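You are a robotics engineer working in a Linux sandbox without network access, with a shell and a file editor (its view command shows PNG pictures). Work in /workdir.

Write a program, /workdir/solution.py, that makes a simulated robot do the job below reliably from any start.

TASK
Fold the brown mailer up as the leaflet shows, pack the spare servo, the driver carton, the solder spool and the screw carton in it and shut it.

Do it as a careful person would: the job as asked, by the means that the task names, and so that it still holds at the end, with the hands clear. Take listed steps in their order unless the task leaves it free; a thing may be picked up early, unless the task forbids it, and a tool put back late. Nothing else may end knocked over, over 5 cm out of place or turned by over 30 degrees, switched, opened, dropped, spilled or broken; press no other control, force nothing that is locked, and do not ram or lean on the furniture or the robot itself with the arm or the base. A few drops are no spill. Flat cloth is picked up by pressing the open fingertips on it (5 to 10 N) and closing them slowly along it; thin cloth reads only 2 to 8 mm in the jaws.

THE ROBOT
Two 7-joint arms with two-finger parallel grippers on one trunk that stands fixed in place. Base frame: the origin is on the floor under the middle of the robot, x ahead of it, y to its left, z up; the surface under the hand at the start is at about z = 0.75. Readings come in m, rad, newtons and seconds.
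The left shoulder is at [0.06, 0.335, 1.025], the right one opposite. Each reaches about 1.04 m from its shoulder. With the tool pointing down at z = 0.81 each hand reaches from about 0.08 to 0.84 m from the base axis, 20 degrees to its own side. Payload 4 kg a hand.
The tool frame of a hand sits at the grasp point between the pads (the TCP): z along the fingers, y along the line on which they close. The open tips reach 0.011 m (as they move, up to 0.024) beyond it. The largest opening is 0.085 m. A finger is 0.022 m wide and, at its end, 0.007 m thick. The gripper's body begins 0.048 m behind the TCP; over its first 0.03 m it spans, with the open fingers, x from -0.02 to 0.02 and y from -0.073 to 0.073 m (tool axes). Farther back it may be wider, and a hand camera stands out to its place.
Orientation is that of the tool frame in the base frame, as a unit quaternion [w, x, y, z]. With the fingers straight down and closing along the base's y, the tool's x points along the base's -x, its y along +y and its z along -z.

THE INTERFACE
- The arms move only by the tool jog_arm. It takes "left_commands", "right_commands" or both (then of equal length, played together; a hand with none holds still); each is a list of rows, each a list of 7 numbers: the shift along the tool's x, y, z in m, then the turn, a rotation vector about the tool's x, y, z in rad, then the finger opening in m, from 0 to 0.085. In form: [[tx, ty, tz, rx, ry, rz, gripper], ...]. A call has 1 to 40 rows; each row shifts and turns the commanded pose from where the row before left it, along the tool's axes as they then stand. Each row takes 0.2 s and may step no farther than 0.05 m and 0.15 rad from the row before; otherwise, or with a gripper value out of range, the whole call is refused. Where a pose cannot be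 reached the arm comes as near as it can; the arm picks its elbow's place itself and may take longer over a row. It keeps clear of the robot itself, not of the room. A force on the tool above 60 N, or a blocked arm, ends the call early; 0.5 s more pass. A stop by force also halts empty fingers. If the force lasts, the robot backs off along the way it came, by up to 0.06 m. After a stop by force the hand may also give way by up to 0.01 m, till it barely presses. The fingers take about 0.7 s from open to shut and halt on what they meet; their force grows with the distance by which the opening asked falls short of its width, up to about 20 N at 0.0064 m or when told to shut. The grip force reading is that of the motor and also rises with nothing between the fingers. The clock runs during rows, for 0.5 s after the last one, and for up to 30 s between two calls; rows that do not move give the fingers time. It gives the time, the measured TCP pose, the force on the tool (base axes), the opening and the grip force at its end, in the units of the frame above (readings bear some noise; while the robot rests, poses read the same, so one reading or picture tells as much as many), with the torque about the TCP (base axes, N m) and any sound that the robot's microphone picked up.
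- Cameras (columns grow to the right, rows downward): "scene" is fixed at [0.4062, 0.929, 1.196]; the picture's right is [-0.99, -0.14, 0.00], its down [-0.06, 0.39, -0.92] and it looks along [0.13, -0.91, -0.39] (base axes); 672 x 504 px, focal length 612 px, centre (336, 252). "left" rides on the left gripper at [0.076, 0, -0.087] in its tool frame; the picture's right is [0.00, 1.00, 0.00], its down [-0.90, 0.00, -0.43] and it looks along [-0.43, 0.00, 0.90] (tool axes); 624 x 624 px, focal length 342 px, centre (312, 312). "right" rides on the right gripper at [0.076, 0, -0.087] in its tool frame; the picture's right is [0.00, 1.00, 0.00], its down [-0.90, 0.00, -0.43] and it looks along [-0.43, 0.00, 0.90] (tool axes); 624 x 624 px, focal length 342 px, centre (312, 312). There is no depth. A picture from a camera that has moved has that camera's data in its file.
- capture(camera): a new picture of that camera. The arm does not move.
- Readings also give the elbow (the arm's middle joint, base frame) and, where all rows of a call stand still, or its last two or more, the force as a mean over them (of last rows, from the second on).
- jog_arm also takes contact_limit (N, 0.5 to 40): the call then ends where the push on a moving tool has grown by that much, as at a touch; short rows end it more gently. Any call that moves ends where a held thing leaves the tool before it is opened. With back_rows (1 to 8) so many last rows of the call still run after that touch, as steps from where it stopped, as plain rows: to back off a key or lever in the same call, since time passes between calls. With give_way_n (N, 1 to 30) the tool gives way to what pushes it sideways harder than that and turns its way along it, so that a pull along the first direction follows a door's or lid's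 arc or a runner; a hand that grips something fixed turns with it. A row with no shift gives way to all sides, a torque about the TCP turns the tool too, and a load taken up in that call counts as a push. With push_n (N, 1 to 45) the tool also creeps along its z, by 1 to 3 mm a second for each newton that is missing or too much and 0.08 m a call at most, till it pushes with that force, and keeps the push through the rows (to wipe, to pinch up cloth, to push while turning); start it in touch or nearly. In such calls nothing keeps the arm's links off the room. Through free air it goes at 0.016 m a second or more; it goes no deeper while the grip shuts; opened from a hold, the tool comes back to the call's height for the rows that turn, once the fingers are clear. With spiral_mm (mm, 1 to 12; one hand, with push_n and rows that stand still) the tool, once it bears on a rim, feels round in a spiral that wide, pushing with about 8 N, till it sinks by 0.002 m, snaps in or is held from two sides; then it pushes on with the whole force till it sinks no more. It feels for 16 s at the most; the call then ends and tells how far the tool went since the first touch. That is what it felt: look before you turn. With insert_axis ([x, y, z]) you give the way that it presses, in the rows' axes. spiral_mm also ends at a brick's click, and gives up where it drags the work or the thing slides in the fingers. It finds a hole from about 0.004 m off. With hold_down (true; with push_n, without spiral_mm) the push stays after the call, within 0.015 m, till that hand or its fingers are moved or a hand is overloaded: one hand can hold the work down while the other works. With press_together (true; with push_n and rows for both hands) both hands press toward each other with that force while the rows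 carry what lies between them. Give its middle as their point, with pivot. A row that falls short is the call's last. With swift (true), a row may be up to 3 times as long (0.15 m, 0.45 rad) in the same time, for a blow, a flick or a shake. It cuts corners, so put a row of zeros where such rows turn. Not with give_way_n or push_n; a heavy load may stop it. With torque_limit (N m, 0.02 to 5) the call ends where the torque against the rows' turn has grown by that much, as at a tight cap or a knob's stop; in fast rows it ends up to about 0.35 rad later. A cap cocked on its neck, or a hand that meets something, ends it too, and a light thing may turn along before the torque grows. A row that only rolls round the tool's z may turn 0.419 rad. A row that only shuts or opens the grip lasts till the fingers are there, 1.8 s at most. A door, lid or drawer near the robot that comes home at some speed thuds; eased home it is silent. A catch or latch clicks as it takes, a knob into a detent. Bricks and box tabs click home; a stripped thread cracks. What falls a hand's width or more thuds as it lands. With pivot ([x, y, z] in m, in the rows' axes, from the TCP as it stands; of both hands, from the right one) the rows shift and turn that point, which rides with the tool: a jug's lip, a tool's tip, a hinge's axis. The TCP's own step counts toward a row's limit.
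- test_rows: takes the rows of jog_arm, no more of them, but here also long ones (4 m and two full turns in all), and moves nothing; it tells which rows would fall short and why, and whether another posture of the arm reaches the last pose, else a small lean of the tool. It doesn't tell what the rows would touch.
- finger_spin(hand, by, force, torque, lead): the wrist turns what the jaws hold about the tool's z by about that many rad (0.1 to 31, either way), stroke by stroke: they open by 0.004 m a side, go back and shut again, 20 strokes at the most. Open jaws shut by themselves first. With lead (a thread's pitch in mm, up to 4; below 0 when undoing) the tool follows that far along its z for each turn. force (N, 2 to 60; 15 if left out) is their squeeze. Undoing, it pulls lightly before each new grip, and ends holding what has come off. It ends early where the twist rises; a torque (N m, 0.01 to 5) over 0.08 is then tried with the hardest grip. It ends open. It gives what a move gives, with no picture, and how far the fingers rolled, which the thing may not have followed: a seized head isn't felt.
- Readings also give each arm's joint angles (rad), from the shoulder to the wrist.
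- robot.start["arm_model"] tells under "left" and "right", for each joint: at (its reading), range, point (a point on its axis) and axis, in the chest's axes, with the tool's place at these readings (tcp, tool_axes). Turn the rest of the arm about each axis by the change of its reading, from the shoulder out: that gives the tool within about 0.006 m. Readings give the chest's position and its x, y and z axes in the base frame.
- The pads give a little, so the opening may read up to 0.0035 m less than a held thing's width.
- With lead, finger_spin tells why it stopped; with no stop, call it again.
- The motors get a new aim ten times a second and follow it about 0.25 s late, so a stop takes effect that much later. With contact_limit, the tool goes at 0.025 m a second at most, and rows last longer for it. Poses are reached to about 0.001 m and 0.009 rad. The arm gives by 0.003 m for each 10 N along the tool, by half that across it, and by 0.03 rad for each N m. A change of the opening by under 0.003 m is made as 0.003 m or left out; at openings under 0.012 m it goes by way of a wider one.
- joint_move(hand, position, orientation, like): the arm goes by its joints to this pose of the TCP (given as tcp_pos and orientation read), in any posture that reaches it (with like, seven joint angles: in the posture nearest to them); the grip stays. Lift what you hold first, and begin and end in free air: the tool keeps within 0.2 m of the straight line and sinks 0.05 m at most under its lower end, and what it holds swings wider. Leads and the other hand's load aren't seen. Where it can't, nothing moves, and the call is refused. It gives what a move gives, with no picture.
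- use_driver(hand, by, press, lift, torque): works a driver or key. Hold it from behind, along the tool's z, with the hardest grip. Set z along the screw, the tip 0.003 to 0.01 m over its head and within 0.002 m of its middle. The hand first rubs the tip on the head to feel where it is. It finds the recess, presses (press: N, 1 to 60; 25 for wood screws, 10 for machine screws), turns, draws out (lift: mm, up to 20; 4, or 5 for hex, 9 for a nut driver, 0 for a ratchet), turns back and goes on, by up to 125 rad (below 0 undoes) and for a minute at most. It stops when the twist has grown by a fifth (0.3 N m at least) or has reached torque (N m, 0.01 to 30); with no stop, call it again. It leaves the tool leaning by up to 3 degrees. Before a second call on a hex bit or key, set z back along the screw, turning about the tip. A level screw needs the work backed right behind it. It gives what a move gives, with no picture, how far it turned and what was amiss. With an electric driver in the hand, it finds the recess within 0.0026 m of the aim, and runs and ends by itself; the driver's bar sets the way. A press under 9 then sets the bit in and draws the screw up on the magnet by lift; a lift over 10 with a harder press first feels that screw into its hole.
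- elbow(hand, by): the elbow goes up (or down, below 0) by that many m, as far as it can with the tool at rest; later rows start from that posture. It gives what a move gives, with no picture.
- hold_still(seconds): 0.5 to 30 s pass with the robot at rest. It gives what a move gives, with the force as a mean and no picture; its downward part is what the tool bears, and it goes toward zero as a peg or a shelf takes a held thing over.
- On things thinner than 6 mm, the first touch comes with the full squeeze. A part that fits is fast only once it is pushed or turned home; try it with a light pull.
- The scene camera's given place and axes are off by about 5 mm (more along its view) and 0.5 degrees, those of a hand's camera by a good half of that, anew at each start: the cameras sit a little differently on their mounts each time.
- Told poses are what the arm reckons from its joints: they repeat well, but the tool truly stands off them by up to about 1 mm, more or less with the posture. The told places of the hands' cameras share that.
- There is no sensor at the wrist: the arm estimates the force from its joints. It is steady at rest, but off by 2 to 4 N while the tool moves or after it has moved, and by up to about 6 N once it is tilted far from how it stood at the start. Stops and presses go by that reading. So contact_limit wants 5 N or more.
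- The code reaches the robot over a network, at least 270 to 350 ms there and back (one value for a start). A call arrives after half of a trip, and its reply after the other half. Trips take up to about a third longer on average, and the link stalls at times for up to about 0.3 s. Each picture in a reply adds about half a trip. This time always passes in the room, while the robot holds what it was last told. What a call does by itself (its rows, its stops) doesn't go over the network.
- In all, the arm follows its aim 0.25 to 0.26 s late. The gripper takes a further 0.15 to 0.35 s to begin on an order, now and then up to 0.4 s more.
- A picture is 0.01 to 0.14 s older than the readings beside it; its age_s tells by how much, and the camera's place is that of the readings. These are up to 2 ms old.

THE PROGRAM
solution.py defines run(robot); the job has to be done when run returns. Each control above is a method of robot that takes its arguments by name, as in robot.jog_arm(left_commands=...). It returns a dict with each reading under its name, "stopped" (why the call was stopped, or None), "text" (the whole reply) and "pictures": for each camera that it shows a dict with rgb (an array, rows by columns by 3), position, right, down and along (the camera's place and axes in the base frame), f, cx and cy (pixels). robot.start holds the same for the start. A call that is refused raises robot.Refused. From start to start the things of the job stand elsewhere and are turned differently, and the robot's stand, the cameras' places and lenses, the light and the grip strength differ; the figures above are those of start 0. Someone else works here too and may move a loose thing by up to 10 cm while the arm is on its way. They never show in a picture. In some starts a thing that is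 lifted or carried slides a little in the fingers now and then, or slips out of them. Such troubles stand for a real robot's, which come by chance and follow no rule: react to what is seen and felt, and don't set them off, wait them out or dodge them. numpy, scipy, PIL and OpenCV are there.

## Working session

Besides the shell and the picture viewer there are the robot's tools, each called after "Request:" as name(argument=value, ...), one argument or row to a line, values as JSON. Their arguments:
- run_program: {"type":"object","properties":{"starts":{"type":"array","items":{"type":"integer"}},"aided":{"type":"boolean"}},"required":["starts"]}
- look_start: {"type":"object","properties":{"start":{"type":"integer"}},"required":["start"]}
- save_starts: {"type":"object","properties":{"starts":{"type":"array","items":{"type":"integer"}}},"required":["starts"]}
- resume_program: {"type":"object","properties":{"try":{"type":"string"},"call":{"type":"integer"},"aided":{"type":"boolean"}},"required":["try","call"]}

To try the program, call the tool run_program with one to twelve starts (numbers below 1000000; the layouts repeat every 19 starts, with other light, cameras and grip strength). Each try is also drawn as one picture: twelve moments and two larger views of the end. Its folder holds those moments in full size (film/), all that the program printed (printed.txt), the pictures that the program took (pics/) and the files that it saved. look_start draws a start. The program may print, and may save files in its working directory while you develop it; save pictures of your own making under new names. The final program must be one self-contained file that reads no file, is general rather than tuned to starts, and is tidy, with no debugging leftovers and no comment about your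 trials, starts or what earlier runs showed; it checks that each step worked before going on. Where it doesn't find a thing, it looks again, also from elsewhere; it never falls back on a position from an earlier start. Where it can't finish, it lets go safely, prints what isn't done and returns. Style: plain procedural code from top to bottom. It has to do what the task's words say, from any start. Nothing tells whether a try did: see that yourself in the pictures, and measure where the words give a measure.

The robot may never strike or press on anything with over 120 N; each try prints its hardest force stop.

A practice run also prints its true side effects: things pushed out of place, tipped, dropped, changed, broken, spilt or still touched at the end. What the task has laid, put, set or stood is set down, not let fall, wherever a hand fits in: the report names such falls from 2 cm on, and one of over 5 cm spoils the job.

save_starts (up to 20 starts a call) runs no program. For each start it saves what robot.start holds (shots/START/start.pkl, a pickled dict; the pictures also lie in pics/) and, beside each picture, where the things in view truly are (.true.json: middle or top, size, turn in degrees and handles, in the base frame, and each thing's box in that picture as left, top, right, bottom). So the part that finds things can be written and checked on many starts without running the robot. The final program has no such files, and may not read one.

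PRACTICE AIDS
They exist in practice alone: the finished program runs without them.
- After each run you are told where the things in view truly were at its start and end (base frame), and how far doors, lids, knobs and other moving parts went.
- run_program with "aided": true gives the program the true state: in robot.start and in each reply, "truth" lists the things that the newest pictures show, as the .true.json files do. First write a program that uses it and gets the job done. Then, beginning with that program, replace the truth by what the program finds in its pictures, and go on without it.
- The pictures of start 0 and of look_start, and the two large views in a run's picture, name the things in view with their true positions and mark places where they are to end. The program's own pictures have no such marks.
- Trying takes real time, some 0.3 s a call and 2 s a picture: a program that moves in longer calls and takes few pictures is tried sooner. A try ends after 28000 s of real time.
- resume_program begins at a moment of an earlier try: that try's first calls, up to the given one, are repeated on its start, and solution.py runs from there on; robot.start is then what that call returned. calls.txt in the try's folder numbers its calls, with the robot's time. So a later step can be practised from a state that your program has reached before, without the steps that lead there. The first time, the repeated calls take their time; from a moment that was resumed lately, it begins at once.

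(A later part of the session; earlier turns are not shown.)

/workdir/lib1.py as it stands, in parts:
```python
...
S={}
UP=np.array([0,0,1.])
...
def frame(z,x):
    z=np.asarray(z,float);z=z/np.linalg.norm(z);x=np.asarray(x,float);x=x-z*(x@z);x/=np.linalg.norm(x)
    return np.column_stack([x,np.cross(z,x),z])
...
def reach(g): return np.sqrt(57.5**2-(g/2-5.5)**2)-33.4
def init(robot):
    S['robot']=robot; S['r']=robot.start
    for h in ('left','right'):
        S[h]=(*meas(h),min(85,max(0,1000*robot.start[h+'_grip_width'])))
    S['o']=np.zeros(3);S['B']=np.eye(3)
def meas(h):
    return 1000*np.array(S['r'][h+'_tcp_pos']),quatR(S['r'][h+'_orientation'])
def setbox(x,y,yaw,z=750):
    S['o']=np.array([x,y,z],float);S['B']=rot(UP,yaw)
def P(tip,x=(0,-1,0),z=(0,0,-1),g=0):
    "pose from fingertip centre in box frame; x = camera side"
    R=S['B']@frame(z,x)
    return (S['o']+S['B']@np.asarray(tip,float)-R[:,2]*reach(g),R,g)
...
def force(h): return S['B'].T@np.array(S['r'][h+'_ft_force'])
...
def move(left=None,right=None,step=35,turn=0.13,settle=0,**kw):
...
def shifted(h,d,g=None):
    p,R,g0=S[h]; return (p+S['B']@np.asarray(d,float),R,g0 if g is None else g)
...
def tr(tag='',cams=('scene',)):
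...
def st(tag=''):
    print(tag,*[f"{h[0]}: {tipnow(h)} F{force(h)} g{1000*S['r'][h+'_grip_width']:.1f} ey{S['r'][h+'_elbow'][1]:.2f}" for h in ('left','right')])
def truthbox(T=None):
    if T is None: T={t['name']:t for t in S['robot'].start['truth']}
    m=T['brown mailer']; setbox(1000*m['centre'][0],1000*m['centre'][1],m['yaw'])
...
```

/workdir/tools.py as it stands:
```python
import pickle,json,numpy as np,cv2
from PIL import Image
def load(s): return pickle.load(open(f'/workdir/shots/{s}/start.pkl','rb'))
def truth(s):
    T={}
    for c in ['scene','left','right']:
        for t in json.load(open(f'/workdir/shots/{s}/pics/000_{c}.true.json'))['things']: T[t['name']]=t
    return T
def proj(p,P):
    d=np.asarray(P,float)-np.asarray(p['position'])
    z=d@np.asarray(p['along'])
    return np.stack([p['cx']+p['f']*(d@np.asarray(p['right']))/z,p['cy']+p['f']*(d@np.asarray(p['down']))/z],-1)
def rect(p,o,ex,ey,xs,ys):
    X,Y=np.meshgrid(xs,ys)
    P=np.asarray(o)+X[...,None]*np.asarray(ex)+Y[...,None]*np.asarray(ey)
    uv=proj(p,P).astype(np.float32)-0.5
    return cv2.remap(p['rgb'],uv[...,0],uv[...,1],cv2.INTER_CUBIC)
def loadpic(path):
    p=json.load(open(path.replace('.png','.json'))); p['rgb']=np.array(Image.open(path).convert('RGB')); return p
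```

Request:
run_program(
  starts=[16],
  aided=true,
)

```text
start 16: the program ran to its end; ended at 141 s after 57 calls; force stops 0; side effects: spares box is still touched; picture: runs/013_start16/film.png
truly, at the start (base frame, m): brown mailer middle [0.416, 0.099, 0.751], turned -96.0 degrees; spare servo middle [0.446, -0.197, 0.766], turned -89.0 degrees; brown mailer inside top [0.42, 0.099, 0.753], turned -96.0 degrees; driver carton middle [0.447, -0.281, 0.764], turned -89.0 degrees; solder spool middle [0.356, -0.198, 0.765], turned -89.0 degrees; screw carton middle [0.357, -0.282, 0.764], turned -89.0 degrees; brown mailer back wall middle [0.499, 0.091, 0.751], turned to -0.0 degrees (shut 90.0, open 0.0); picking board middle [0.401, -0.24, 0.753], turned -89.0 degrees; brown mailer left outer wall middle [0.427, 0.211, 0.751], turned to -0.0 degrees (shut 90.0, open 0.0); brown mailer left back ear middle [0.508, 0.194, 0.751], turned to 0.0 degrees (shut 90.0, open 0.0); brown mailer front wall middle [0.334, 0.108, 0.751], turned to 0.0 degrees (shut 90.0, open 0.0); brown mailer right back ear middle [0.487, -0.012, 0.751], turned to 0.0 degrees (shut 90.0, open 0.0); brown mailer right outer wall middle [0.405, -0.013, 0.751], turned to -0.0 degrees (shut 90.0, open 0.0); brown mailer left wall top middle [0.431, 0.243, 0.751], turned to 0.0 degrees (shut 90.0, open 0.0); brown mailer lid middle [0.58, 0.083, 0.751], turned to -0.0 degrees (shut 90.0, open 0.0); brown mailer left front ear middle [0.345, 0.21, 0.751], turned to -0.0 degrees (shut 90.0, open 0.0)
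truly, at the end (base frame, m): brown mailer middle [0.408, 0.104, 0.751], turned -96.0 degrees; spare servo middle [0.446, -0.197, 0.766], turned -89.0 degrees; brown mailer inside top [0.412, 0.104, 0.753], turned -96.0 degrees; driver carton middle [0.447, -0.281, 0.764], turned -89.0 degrees; solder spool middle [0.356, -0.198, 0.765], turned -89.0 degrees; screw carton middle [0.357, -0.282, 0.764], turned -89.0 degrees; brown mailer front wall middle [0.349, 0.11, 0.78], turned to 79.4 degrees (shut 90.0, open 0.0); brown mailer back wall middle [0.491, 0.095, 0.752], turned to 0.4 degrees (shut 90.0, open 0.0); brown mailer left front ear middle [0.347, 0.21, 0.776], turned to -33.4 degrees (shut 90.0, open 0.0); brown mailer right outer wall middle [0.397, -0.008, 0.752], turned to 0.4 degrees (shut 90.0, open 0.0); brown mailer left outer wall middle [0.42, 0.216, 0.752], turned to 0.5 degrees (shut 90.0, open 0.0); brown mailer right back ear middle [0.479, -0.007, 0.752], turned to 0.1 degrees (shut 90.0, open 0.0); brown mailer left back ear middle [0.5, 0.199, 0.752], turned to 0.1 degrees (shut 90.0, open 0.0); brown mailer right front ear middle [0.326, 0.012, 0.776], turned to -34.1 degrees (shut 90.0, open 0.0); brown mailer lid middle [0.572, 0.087, 0.752], turned to -0.0 degrees (shut 90.0, open 0.0); brown mailer left wall top middle [0.423, 0.248, 0.752], turned to -0.0 degrees (shut 90.0, open 0.0)
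truly, parts that move: brown mailer back wall turns from 90 (shut) to 0 (open) degrees: -0 at the start, -0 to 2.4 on the way, 0.4 at the end; brown mailer left outer wall turns from 90 (shut) to 0 (open) degrees: -0 at the start, -0 to 0.5 on the way, 0.5 at the end; brown mailer left back ear turns from 90 (shut) to 0 (open) degrees: 0 at the start, 0 to 0.1 on the way, 0.1 at the end; brown mailer front wall turns from 90 (shut) to 0 (open) degrees: 0 at the start, 0 to 161.4 on the way, 79.4 at the end; brown mailer right back ear turns from 90 (shut) to 0 (open) degrees: 0 at the start, 0 to 0.1 on the way, 0.1 at the end; brown mailer right outer wall turns from 90 (shut) to 0 (open) degrees: -0 at the start, -0 to 0.4 on the way, 0.4 at the end; brown mailer left wall top turns from 90 (shut) to 0 (open) degrees: 0 at the start, 0 to 0 on the way, -0 at the end; brown mailer lid turns from 90 (shut) to 0 (open) degrees: -0 at the start, -0 to -0 on the way, -0 at the end
-0.5 21.   7.8] F[ 5.2 11.1 31.6] g85.5 ey-0.14
 in box [-1.  -0.1  1. ] yaw -96.0 tilt 0 FW=133
 out box [-1.  -0.1  1. ] yaw -96.0 tilt 0 FW=70
0 l: [-25.4 -37.1  33.5] F[ 1.1 -4.   2.6] g0.0 ey0.30 r: [-0.8 20.4  7.9] F[ 5.  10.8 31.7] g85.5 ey-0.14
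 in box [-0.9 -1.1  1. ] yaw -96.0 tilt 0 FW=134
 out box [-1.9 -1.2  1. ] yaw -96.0 tilt 0 FW=74
25 l: [-25.4 -37.1  33.2] F[ 0.7 -2.9  2.1] g0.0 ey0.30 r: [-1.  19.9  7.9] F[ 4.8 10.5 31.8] g85.5 ey-0.14
 in box [-1.9 -1.2  1. ] yaw -96.0 tilt 0 FW=134
 out box [-1.8 -2.2  1. ] yaw -96.0 tilt 0 FW=80 LFE=-1 RFE=-1
0 l: [-25.3 -37.1  33.1] F[-0.2 -4.7  2.6] g0.0 ey0.30 r: [-1.4 19.3  7.9] F[ 5.1  8.9 33.4] g86.1 ey-0.14
 in box [-1.8 -2.2  1. ] yaw -96.0 tilt 0 FW=135 LFE=-1 RFE=-1
 out box [-1.8 -2.2  1. ] yaw -96.0 tilt 0 FW=80 LFE=-1 RFE=-1
145 l: [-25.2 -34.2  29.5] F[ 0.3 -8.2  6.4] g0.0 ey0.30 r: [-1.5 19.   7.9] F[ 5.1  8.8 33.5] g86.1 ey-0.14
 in box [-1.8 -2.2  1. ] yaw -96.0 tilt 0 FW=142 LFE=-14 RFE=-14
 out box [-1.8 -2.2  1. ] yaw -96.0 tilt 0 FW=82 LFE=-1 RFE=-1
155 l: [-25.3 -31.2  25.4] F[ -1.3 -12.2  15.1] g0.0 ey0.30 r: [-1.5 18.7  8.1] F[ 5.1  8.5 33.6] g86.1 ey-0.14
 in box [-1.8 -2.2  1. ] yaw -96.0 tilt 0 FW=148 LFE=-32 RFE=-32
 out box [-2.8 -2.3  1. ] yaw -96.0 tilt 0 FW=86 LFE=-16 RFE=-16
165 l: [-25.4 -28.1  17.7] F[ -0.8 -11.2  14.3] g0.0 ey0.29 r: [-1.5 18.4  8.1] F[ 4.9  8.5 33.2] g86.1 ey-0.14
 in box [-2.8 -2.3  1. ] yaw -96.0 tilt 0 FW=159 LFE=-71 RFE=-71
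 out box [-2.8 -2.3  1. ] yaw -96.0 tilt 0 FW=91 LFE=-35 RFE=-35
175 l: [-25.4 -27.2  16.1] F[ -1.4 -15.5  25.1] g0.0 ey0.29 r: [-1.6 18.3  8.1] F[ 5.1  9.4 33.9] g86.1 ey-0.14
 in box [-2.8 -2.3  1. ] yaw -96.0 tilt 0 FW=161 LFE=-79 RFE=-79
 out box [-2.7 -3.3  1. ] yaw -96.0 tilt 0 FW=94 LFE=-41 RFE=-41
-52 l: [-25.6 -51.4  44.4] F[1.  2.6 1.2] g0.0 ey0.31 r: [-1.9 18.   8.1] F[ 5.3  7.7 34.1] g86.1 ey-0.14
 in box [-2.7 -3.3  1. ] yaw -96.0 tilt 0 FW=81 LFE=-41 RFE=-41
 out box [-2.7 -3.3  1. ] yaw -96.0 tilt 0 FW=81 LFE=-40 RFE=-40
-60 l: [-25.5 -56.3  45.3] F[-1.   7.   2.3] g0.0 ey0.30 r: [-2.5 15.4  8.1] F[ 4.8  6.7 35.7] g86.1 ey-0.14
 in box [-3.5 -5.4  2. ] yaw -96.0 tilt 0 BW=0 FW=78 LFE=-37 RFE=-38
 out box [-3.5 -5.4  1. ] yaw -96.0 tilt 0 FW=80 LFE=-37 RFE=-38
-70 l: [-25.9 -64.5  47.5] F[-3.   8.1  5.8] g0.0 ey0.30 r: [-2.9 13.3  9.1] F[ 6.8  1.6 36.4] g86.1 ey-0.14
 in box [-4.2 -7.5  4. ] yaw -96.0 tilt 2 BW=2 FW=68 LFE=-35 LOW=0 RFE=-36
 out box [-4.1 -8.5  1. ] yaw -96.0 tilt 0 FW=79 LFE=-33 LOW=0 RFE=-34
```

```bash
cd /workdir; cut -c1-150 runs/013_start16/printed.txt | head -12
```

```text
hold l: [ -24.8 -134.8  100.7] F[0.7 0.1 0.3] g0.0 ey0.32 r: [ 0.3 21.3  8.1] F[ 4.6  7.1 20.1] g85.5 ey-0.14
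 l: [ -25.4 -123.3    0.3] F[  2.6 -17.3   6.8] g0.0 ey0.26 r: [ 0.1 20.9  7.8] F[ 5.1 12.  31.2] g85.5 ey-0.14
 l: [-26.5 -87.6  53.9] F[ -3.1 -11.6  16.3] g0.0 ey0.30 r: [-0.  21.4  7.7] F[ 4.9 12.6 31. ] g85.5 ey-0.14
 box [-1.  -0.1  1. ] yaw -96.0 tilt 0 FW=68
out box [-1.  -0.1  1. ] yaw -96.0 tilt 0 FW=33
0 l: [-25.5 -37.5  33.3] F[-0.5 -4.5  1.6] g0.0 ey0.30 r: [-0.5 21.   7.8] F[ 5.2 11.1 31.6] g85.5 ey-0.14
 in box [-1.  -0.1  1. ] yaw -96.0 tilt 0 FW=133
 out box [-1.  -0.1  1. ] yaw -96.0 tilt 0 FW=70
0 l: [-25.4 -37.1  33.5] F[ 1.1 -4.   2.6] g0.0 ey0.30 r: [-0.8 20.4  7.9] F[ 5.  10.8 31.7] g85.5 ey-0.14
 in box [-0.9 -1.1  1. ] yaw -96.0 tilt 0 FW=134
 out box [-1.9 -1.2  1. ] yaw -96.0 tilt 0 FW=74
25 l: [-25.4 -37.1  33.2] F[ 0.7 -2.9  2.1] g0.0 ey0.30 r: [-1.  19.9  7.9] F[ 4.8 10.5 31.8] g85.5 ey-0.14
```

```bash
cd /workdir
python3 -c "
from tools import *
out=[]
xs=np.arange(-550,750,3)/1000; 
for s in range(19):
    d=load(s)
    ys=np.arange(800,100,-3)/1000
    xs=np.arange(750,-600,-3)/1000
    acc=None
    for c in ['scene','right','left']:
        p=dict(d['pictures'][c]); im=p['rgb'].copy()
        if c!='scene':
            g=im.max(2); m=(g<70); m[:350]=False; m=cv2.dilate(m.astype(np.uint8),np.ones((9,9)))>0; im=np.maximum(im,1); im[m]=0
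        p['rgb']=im
        r=rect(p,[0,0,0.75],[0,1,0],[1,0,0],xs,ys)
        ok=cv2.erode((r.max(2)>0).astype(np.uint8),np.ones((3,3)))>0
        if acc is None: acc=r
        else: acc[ok]=r[ok]
    acc=np.ascontiguousarray(acc)
    for x in (200,300,600,700): cv2.line(acc,(0,int((800-x)/3)),(450,int((800-x)/3)),(255,0,0),1)
    for y in (0,200,500): cv2.line(acc,(int((750-y)/3),0),(int((750-y)/3),240),(0,0,255),1)
    cv2.putText(acc,str(s),(5,20),0,0.7,(255,0,255),2)
    out.append(acc)
out.append(out[0]*0)
Image.fromarray(np.vstack([np.hstack(out[r*4:r*4+4]) for r in range(5)])).save('v/a.png')
"
```

```text
(no output)
```

View /workdir/v/a.png

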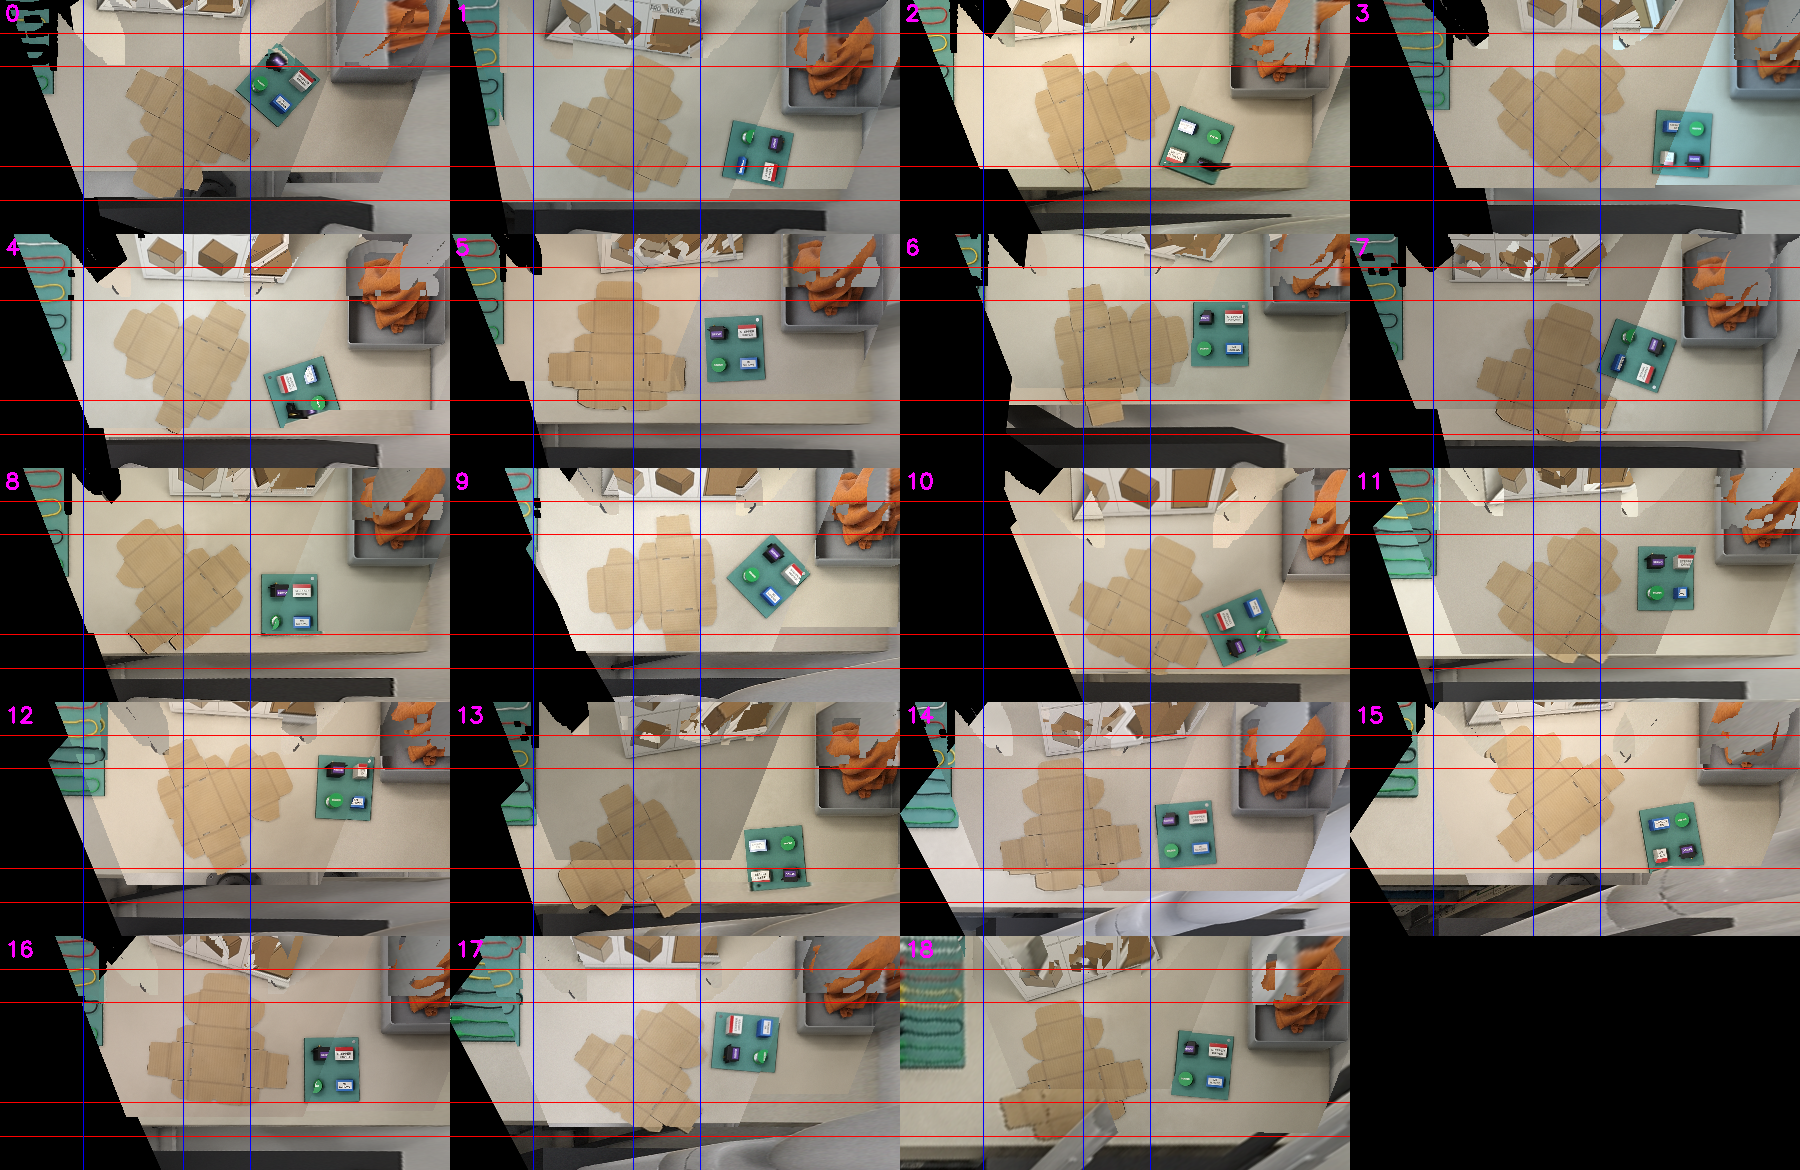

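```bash
cd /workdir
cat > ops.py <<'E'
def sc(a): return np.sin(np.radians(a)),np.cos(np.radians(a))
def lean(du,dv,deg):
    s,c=sc(deg); n=np.hypot(du,dv); return (-du/n*s,-dv/n*s,-c)
def look(tag='look'):
    T=tr(tag); truthbox(T); return T
def press(h,uv,n,x,z=(0,0,-1),g=0,z0=3,via=None):
    R=frame(z,x); low=11*abs(R[2,0])+(g/2+7)*abs(R[2,1])
    move(**{h:[P([*uv,via or 60],x,z,g),P([*uv,z0+low+4],x,z,g)]})
    move(**{h:P([*uv,z0+low-n/2.5],x,z,g)},step=4,settle=1)
    F=force(h); d=np.array([-F[0],-F[1],0])/2.0
    S['held']=(h,meas(h)[0])
    st('press')
def follow():
    h,p=S['held']; q=meas(h)[0]; S['o'][:2]+=(q-p)[:2]; S['held']=(h,q)
def up(h,z=120,g=None):
    t=S['B'].T@(S[h][0]+S[h][1][:,2]*reach(S[h][2])-S['o'])
    return shifted(h,[0,0,max(0,z-t[2])],g)
def kink(h,d,hinge,L,t,x,amax,push=9):
    d=np.array([*d,0.]); e=np.cross(UP,d)*t
    pt=lambda r,z:P(d*(r+11)+e+UP*z,x)
    move(**{h:[pt(hinge+L+8,80),pt(hinge+L+8,10)]})
    move(**{h:[pt(hinge+L+8,-1),pt(hinge+L+8,-1),pt(hinge+L-push,-1)]},step=4,settle=1); st('push')
    move(**{h:[pt(hinge+(L-push)*sc(a)[1],-1+(L-push*0.6)*sc(a)[0]) for a in np.linspace(3,amax,12)]},step=6); st('kinked')
def wallarc(sv,a,r,U,x,z=(0,0,-1)):
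    s,c=sc(a); R=frame(z,x); xo=R[:,0]*np.sign(R[1,0]*sv)
    return P(np.array([U,sv*(54+r*c+1.5*s),1.5+r*s-1.5*c])+11*xo,x,z)
def drag(h,x,y,yaw,cam):
    R=frame((0,0,-1),cam)
    press(h,(0,0),14,cam,g=70)
    o0=S['o'].copy(); a0=np.degrees(np.arctan2(S['B'][1,0],S['B'][0,0])); da=(yaw-a0+180)%360-180
    n=int(max(np.hypot(x-o0[0],y-o0[1])/10,abs(da)/3,1))+1; W=[]
    for t in np.linspace(0,1,n+1)[1:]:
        setbox(o0[0]+(x-o0[0])*t,o0[1]+(y-o0[1])*t,a0+da*t); W.append(P([0,0,3-14/2.5],cam,g=70))
    move(**{h:W},settle=2); st('dragged')
    move(**{h:up(h,100)})
F=(0,-1,0); BK=(0,1,0)
def s_place():
    look()
    move(left=P([-250,0,200],F),right=P([0,0,150],F,g=70))
    drag('right',345,180,-90,F)
    move(right=P([150,100,200],F))
def s_front():
    look()
    move(left=P([0,0,150],F),right=P([0,290,150],F))
    press('left',(0,-10),35,F)
    kink('right',(0,1),217,55,0,F,58)
    move(right=[shifted('right',[0,25,0]),P([0,290,120],F)],step=15); tr('flap'); follow()
    move(right=P([170,150,150],F),left=up('left',30))
    Z=lean(0,1,30)
    press('left',(25,22),35,(1,0,0),Z)
    move(right=[P([170,-130,120],F),P([25,-131,80],F)])
    kink('right',(0,-1),54,58,25,F,60); follow()
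    move(right=[shifted('right',[0,-25,0]),P([25,-125,22],F),P([25,-110,22],F),P([25,-88,36],F)]+[wallarc(-1,a,42,25,F) for a in np.linspace(90,152,10)],step=8); st(); tr('over')
    S['robot'].hold_still(seconds=8)
    move(right=[wallarc(-1,a,42,25,F) for a in np.linspace(145,85,7)]+[P([25,-100,45],F),P([25,-100,130],F)],step=12)
    move(left=up('left',150),right=P([150,-50,170],F))
def s_back():
    look()
    Z=lean(-1,0,45)
    move(left=P([-115,-20,150],(1,0,0),Z),right=P([0,290,150],F))
    press('left',(-115,-20),30,(1,0,0),Z)
    U=-20; W=[P([U,295,60],F),P([U,295,3],F)]
    move(right=W); W=[]
    for a in [0,3,6,10,15,20,27,35,45,55,65,75,85,95,105,115]:
        b=min(9,1+a); c=28+min(12,a*1.2)
        p1=np.array([54+58*sc(a)[1]+105*sc(a+b)[1],58*sc(a)[0]+105*sc(a+b)[0]]); dd=np.array(sc(a+b+c)[::-1])
        q=p1+dd*55
        if a+b+c<90: q=q-[0,22]
        else: q=p1+dd*33
        W.append(P([U,q[0]+12,max(q[1],3)],F))
    move(right=W[:7],step=8); st(); tr('r1')
    move(right=W[7:],step=15); st(); tr('r2')
    move(right=[shifted('right',[0,0,40]),P([U,100,270],F),P([U,220,270],F)]); tr('free')
def s_back2():
    U=-20; follow()
    Z=lean(0,1,28)
    move(right=[P([U,220,250],BK),P([U,190,120],BK,Z),P([U,160,35],BK,Z)])
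    move(right=[wallarc(1,a,45,U,BK,lean(0,1,np.clip((118-a)*0.6,0,28))) for a in np.linspace(55,152,17)],step=8); st(); tr('over')
    S['robot'].hold_still(seconds=8)
    move(right=[wallarc(1,a,45,U,BK,lean(0,1,np.clip((118-a)*0.6,0,28))) for a in np.linspace(145,70,10)]+[P([U,140,60],BK,Z),P([U,190,250],BK)],step=15)
    move(left=up('left',150))
    tr('done')
E
cat > e.py <<'E'
def run(robot):
    init(robot)
    s_place(); s_front(); s_back(); s_back2()
E
cat lib1.py ops.py e.py > solution.py
```

```text
(no output)
```

Request:
run_program(
  starts=[16],
  aided=true,
)

```text
start 16: the program ran to its end; ended at 130 s after 47 calls; force stops 0; side effects: none; picture: runs/014_start16/film.png
truly, at the start (base frame, m): brown mailer middle [0.416, 0.099, 0.751], turned -96.0 degrees; spare servo middle [0.446, -0.197, 0.766], turned -89.0 degrees; brown mailer inside top [0.42, 0.099, 0.753], turned -96.0 degrees; driver carton middle [0.447, -0.281, 0.764], turned -89.0 degrees; solder spool middle [0.356, -0.198, 0.765], turned -89.0 degrees; screw carton middle [0.357, -0.282, 0.764], turned -89.0 degrees; brown mailer back wall middle [0.499, 0.091, 0.751], turned to -0.0 degrees (shut 90.0, open 0.0); picking board middle [0.401, -0.24, 0.753], turned -89.0 degrees; brown mailer left outer wall middle [0.427, 0.211, 0.751], turned to -0.0 degrees (shut 90.0, open 0.0); brown mailer left back ear middle [0.508, 0.194, 0.751], turned to 0.0 degrees (shut 90.0, open 0.0); brown mailer front wall middle [0.334, 0.108, 0.751], turned to 0.0 degrees (shut 90.0, open 0.0); brown mailer right back ear middle [0.487, -0.012, 0.751], turned to 0.0 degrees (shut 90.0, open 0.0); brown mailer right outer wall middle [0.405, -0.013, 0.751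], turned to -0.0 degrees (shut 90.0, open 0.0); brown mailer left wall top middle [0.431, 0.243, 0.751], turned to 0.0 degrees (shut 90.0, open 0.0); brown mailer lid middle [0.58, 0.083, 0.751], turned to -0.0 degrees (shut 90.0, open 0.0); brown mailer left front ear middle [0.345, 0.21, 0.751], turned to -0.0 degrees (shut 90.0, open 0.0)
truly, at the end (base frame, m): brown mailer middle [0.404, 0.113, 0.752], turned -97.0 degrees; spare servo middle [0.446, -0.197, 0.766], turned -89.0 degrees; brown mailer inside top [0.408, 0.112, 0.753], turned -97.0 degrees; driver carton middle [0.447, -0.281, 0.764], turned -89.0 degrees; solder spool middle [0.356, -0.198, 0.765], turned -89.0 degrees; screw carton middle [0.357, -0.282, 0.764], turned -89.0 degrees; brown mailer back wall middle [0.487, 0.103, 0.752], turned to 0.0 degrees (shut 90.0, open 0.0); brown mailer lid middle [0.568, 0.094, 0.752], turned to -0.0 degrees (shut 90.0, open 0.0); brown mailer left back ear middle [0.497, 0.206, 0.752], turned to 0.0 degrees (shut 90.0, open 0.0); brown mailer left lid wing middle [0.579, 0.187, 0.752], turned to 0.1 degrees (shut 90.0, open 0.0); brown mailer right back ear middle [0.474, 0.0, 0.752], turned to 0.0 degrees (shut 90.0, open 0.0); brown mailer right lid wing middle [0.558, 0.001, 0.752], turned to 0.0 degrees (shut 90.0, open 0.0); brown mailer tuck flap middle [0.645, 0.085, 0.752], turned to 0.0 degrees (shut 90.0, open 0.0); brown mailer left outer wall middle [0.417, 0.224, 0.752], turned to -0.0 degrees (shut 90.0, open 0.0); brown mailer left wall top middle [0.421, 0.257, 0.752], turned to 1.1 degrees (shut 90.0, open 0.0); brown mailer left inner wall middle [0.424, 0.288, 0.752], turned to 0.0 degrees (shut 90.0, open 0.0)
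truly, parts that move: brown mailer back wall turns from 90 (shut) to 0 (open) degrees: -0 at the start, -0 to 0.1 on the way, 0 at the end; brown mailer left outer wall turns from 90 (shut) to 0 (open) degrees: -0 at the start, -0.1 to 0.2 on the way, -0 at the end; brown mailer left back ear turns from 90 (shut) to 0 (open) degrees: 0 at the start, 0 to 0 on the way, 0 at the end; brown mailer front wall turns from 90 (shut) to 0 (open) degrees: 0 at the start, 0 to 0.2 on the way, 0 at the end; brown mailer right back ear turns from 90 (shut) to 0 (open) degrees: 0 at the start, 0 to 0 on the way, 0 at the end; brown mailer right outer wall turns from 90 (shut) to 0 (open) degrees: -0 at the start, -0 to 0.6 on the way, 0.5 at the end; brown mailer left wall top turns from 90 (shut) to 0 (open) degrees: 0 at the start, 0 to 1.1 on the way, 1.1 at the end; brown mailer lid turns from 90 (shut) to 0 (open) degrees: -0 at the start, -0 to -0 on the way, -0 at the end
(1 is at the shoulder); short by 0.006 m and 0.017 rad)
kinked l: [ 0.9 -9.7  2.7] F[-2.6 -5.8 33.4] g0.0 ey0.28 r: [  3.8 269.7  22.7] F[ 1.5 -0.5 -0.8] g0.0 ey-0.10
   !! right hand out of reach, approached as far as the arm can: row 1 (row 1: joint 4 at its end (1 is at the shoulder); short by 0.008 m and 0.0 rad)
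flap box [-0.1  1.   1. ] yaw -96.0 tilt 0 
press l: [25.8 22.2  3.6] F[-0.5 -5.9 24.2] g0.0 ey0.21 r: [170.2 149.8 149.8] F[ 1.9  0.5 -0.8] g0.0 ey-0.37
push l: [26.3 25.   3.8] F[ 0.4 -1.6 21.5] g0.0 ey0.21 r: [  25.7 -119.1    1.3] F[ 2.7 -8.8  0.6] g0.0 ey-0.17
kinked l: [26.3 25.3  3.8] F[ 0.5 -1.5 21.2] g0.0 ey0.21 r: [ 25.5 -89.5  46.6] F[ 1.6 -0.1 -2. ] g0.0 ey-0.19
 l: [25.8 22.5  3.8] F[ 0.6 -1.4 21.2] g0.0 ey0.21 r: [ 25.4 -27.8  24.3] F[ 1.2  0.4 -1. ] g0.0 ey-0.21
over box [-0.1  1.   1. ] yaw -96.0 tilt 0 ROW=1
look box [0. 0. 2.] yaw -97.0 tilt 0 ROW=0
   !! right hand out of reach, approached as far as the arm can: row 10 (row 10: joint 4 at its end (1 is at the shoulder); short by 0.017 m and 0.0 rad)
press l: [-114.6  -20.7   10.1] F[-0.1 -0.7 30. ] g0.0 ey0.55 r: [ 21.2 245.3 153. ] F[ 1.2  0.1 -0.4] g0.0 ey-0.13
   !! right hand out of reach, approached as far as the arm can: row 1 (row 1: joint 4 at its end (1 is at the shoulder); short by 0.019 m and 0.0 rad)
   !! right hand out of reach, approached as far as the arm can: row 7 (row 7: joint 4 at its end (1 is at the shoulder); short by 0.008 m and 0.0 rad)
 l: [-114.6  -20.7   10.1] F[ 0.1 -0.7 29.7] g0.0 ey0.55 r: [  7.5 255.6 100.4] F[ 1.9  1.9 -0.6] g0.0 ey-0.11
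r1 box [0. 0. 2.] yaw -97.0 tilt 0 LWT=1
 l: [-114.5  -20.7   10.2] F[ 0.2 -0.6 29.7] g0.0 ey0.55 r: [-20.3 -48.8 148.7] F[ 1.5  1.2 -1.1] g0.0 ey-0.17
r2 box [0. 0. 2.] yaw -97.0 tilt 0 LWT=1 ROW=0
   !! right hand out of reach, approached as far as the arm can: row 9 (row 9: joint 4, 6 at its end (1 is at the shoulder); short by 0.02 m and 0.0 rad)
free box [0. 0. 2.] yaw -97.0 tilt 0 LWT=1
   !! right hand out of reach, approached as far as the arm can: row 4 (row 4: joint 4, 6 at its end (1 is at the shoulder); short by 0.005 m and 0.122 rad)
 l: [-114.5  -20.7   10.2] F[ 0.4 -0.2 29.5] g0.0 ey0.55 r: [-19.9  26.7  24.1] F[ 2.1  0.7 -0.8] g0.0 ey-0.18
over box [-0.1 -0.   2. ] yaw -97.0 tilt 0 LWT=1 ROW=0
   !! right hand out of reach, approached as far as the arm can: row 12 (row 12: joint 4 at its end (1 is at the shoulder); short by 0.012 m and 0.0 rad)
done box [-0.1 -0.   2. ] yaw -97.0 tilt 0 LWT=1
```

```bash
cd /workdir; cut -c1-170 runs/014_start16/printed.txt | head -14
```

```text
look box [416.  99. 751.] yaw -96.0 tilt 0 
press l: [-249.5   -0.1  200.2] F[ 1.6  0.4 -0.6] g0.0 ey0.41 r: [0.8 0.5 3.3] F[ 4.6 -1.1  7.1] g71.7 ey-0.18
   !! stopped in row 4 (right hand): the held thing left the tool; the commanded pose is now the measured one
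dragged l: [-167.3   97.   200.1] F[ 1.   0.1 -0.8] g0.0 ey0.41 r: [57.9 52.8  3.4] F[1.9 0.  0.2] g69.9 ey-0.16
look box [66. 56.  2.] yaw -96.0 tilt 0 
   !! right hand out of reach, approached as far as the arm can: row 7 (row 7: joint 4 at its end (1 is at the shoulder); short by 0.023 m and 0.017 rad)
press l: [ 0.7 -9.9  2.6] F[-2.9 -6.2 33.4] g0.0 ey0.28 r: [ 16.3 238.9 159.5] F[ 1.4  1.1 -1.2] g0.0 ey-0.11
   !! right hand out of reach, approached as far as the arm can: row 1 (row 1: joint 4 at its end (1 is at the shoulder); short by 0.022 m and 0.0 rad)
   !! right hand out of reach, approached as far as the arm can: row 18 (row 18: joint 4 at its end (1 is at the shoulder); short by 0.005 m and 0.0 rad)
push l: [ 0.8 -9.8  2.7] F[-2.6 -5.9 33.4] g0.0 ey0.28 r: [  9.6 262.   84.9] F[ 2.5 -1.1 -0.2] g0.0 ey-0.11
   !! right hand out of reach, approached as far as the arm can: row 12 (row 12: joint 4 at its end (1 is at the shoulder); short by 0.006 m and 0.017 rad)
kinked l: [ 0.9 -9.7  2.7] F[-2.6 -5.8 33.4] g0.0 ey0.28 r: [  3.8 269.7  22.7] F[ 1.5 -0.5 -0.8] g0.0 ey-0.10
   !! right hand out of reach, approached as far as the arm can: row 1 (row 1: joint 4 at its end (1 is at the shoulder); short by 0.008 m and 0.0 rad)
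flap box [-0.1  1.   1. ] yaw -96.0 tilt 0 
```

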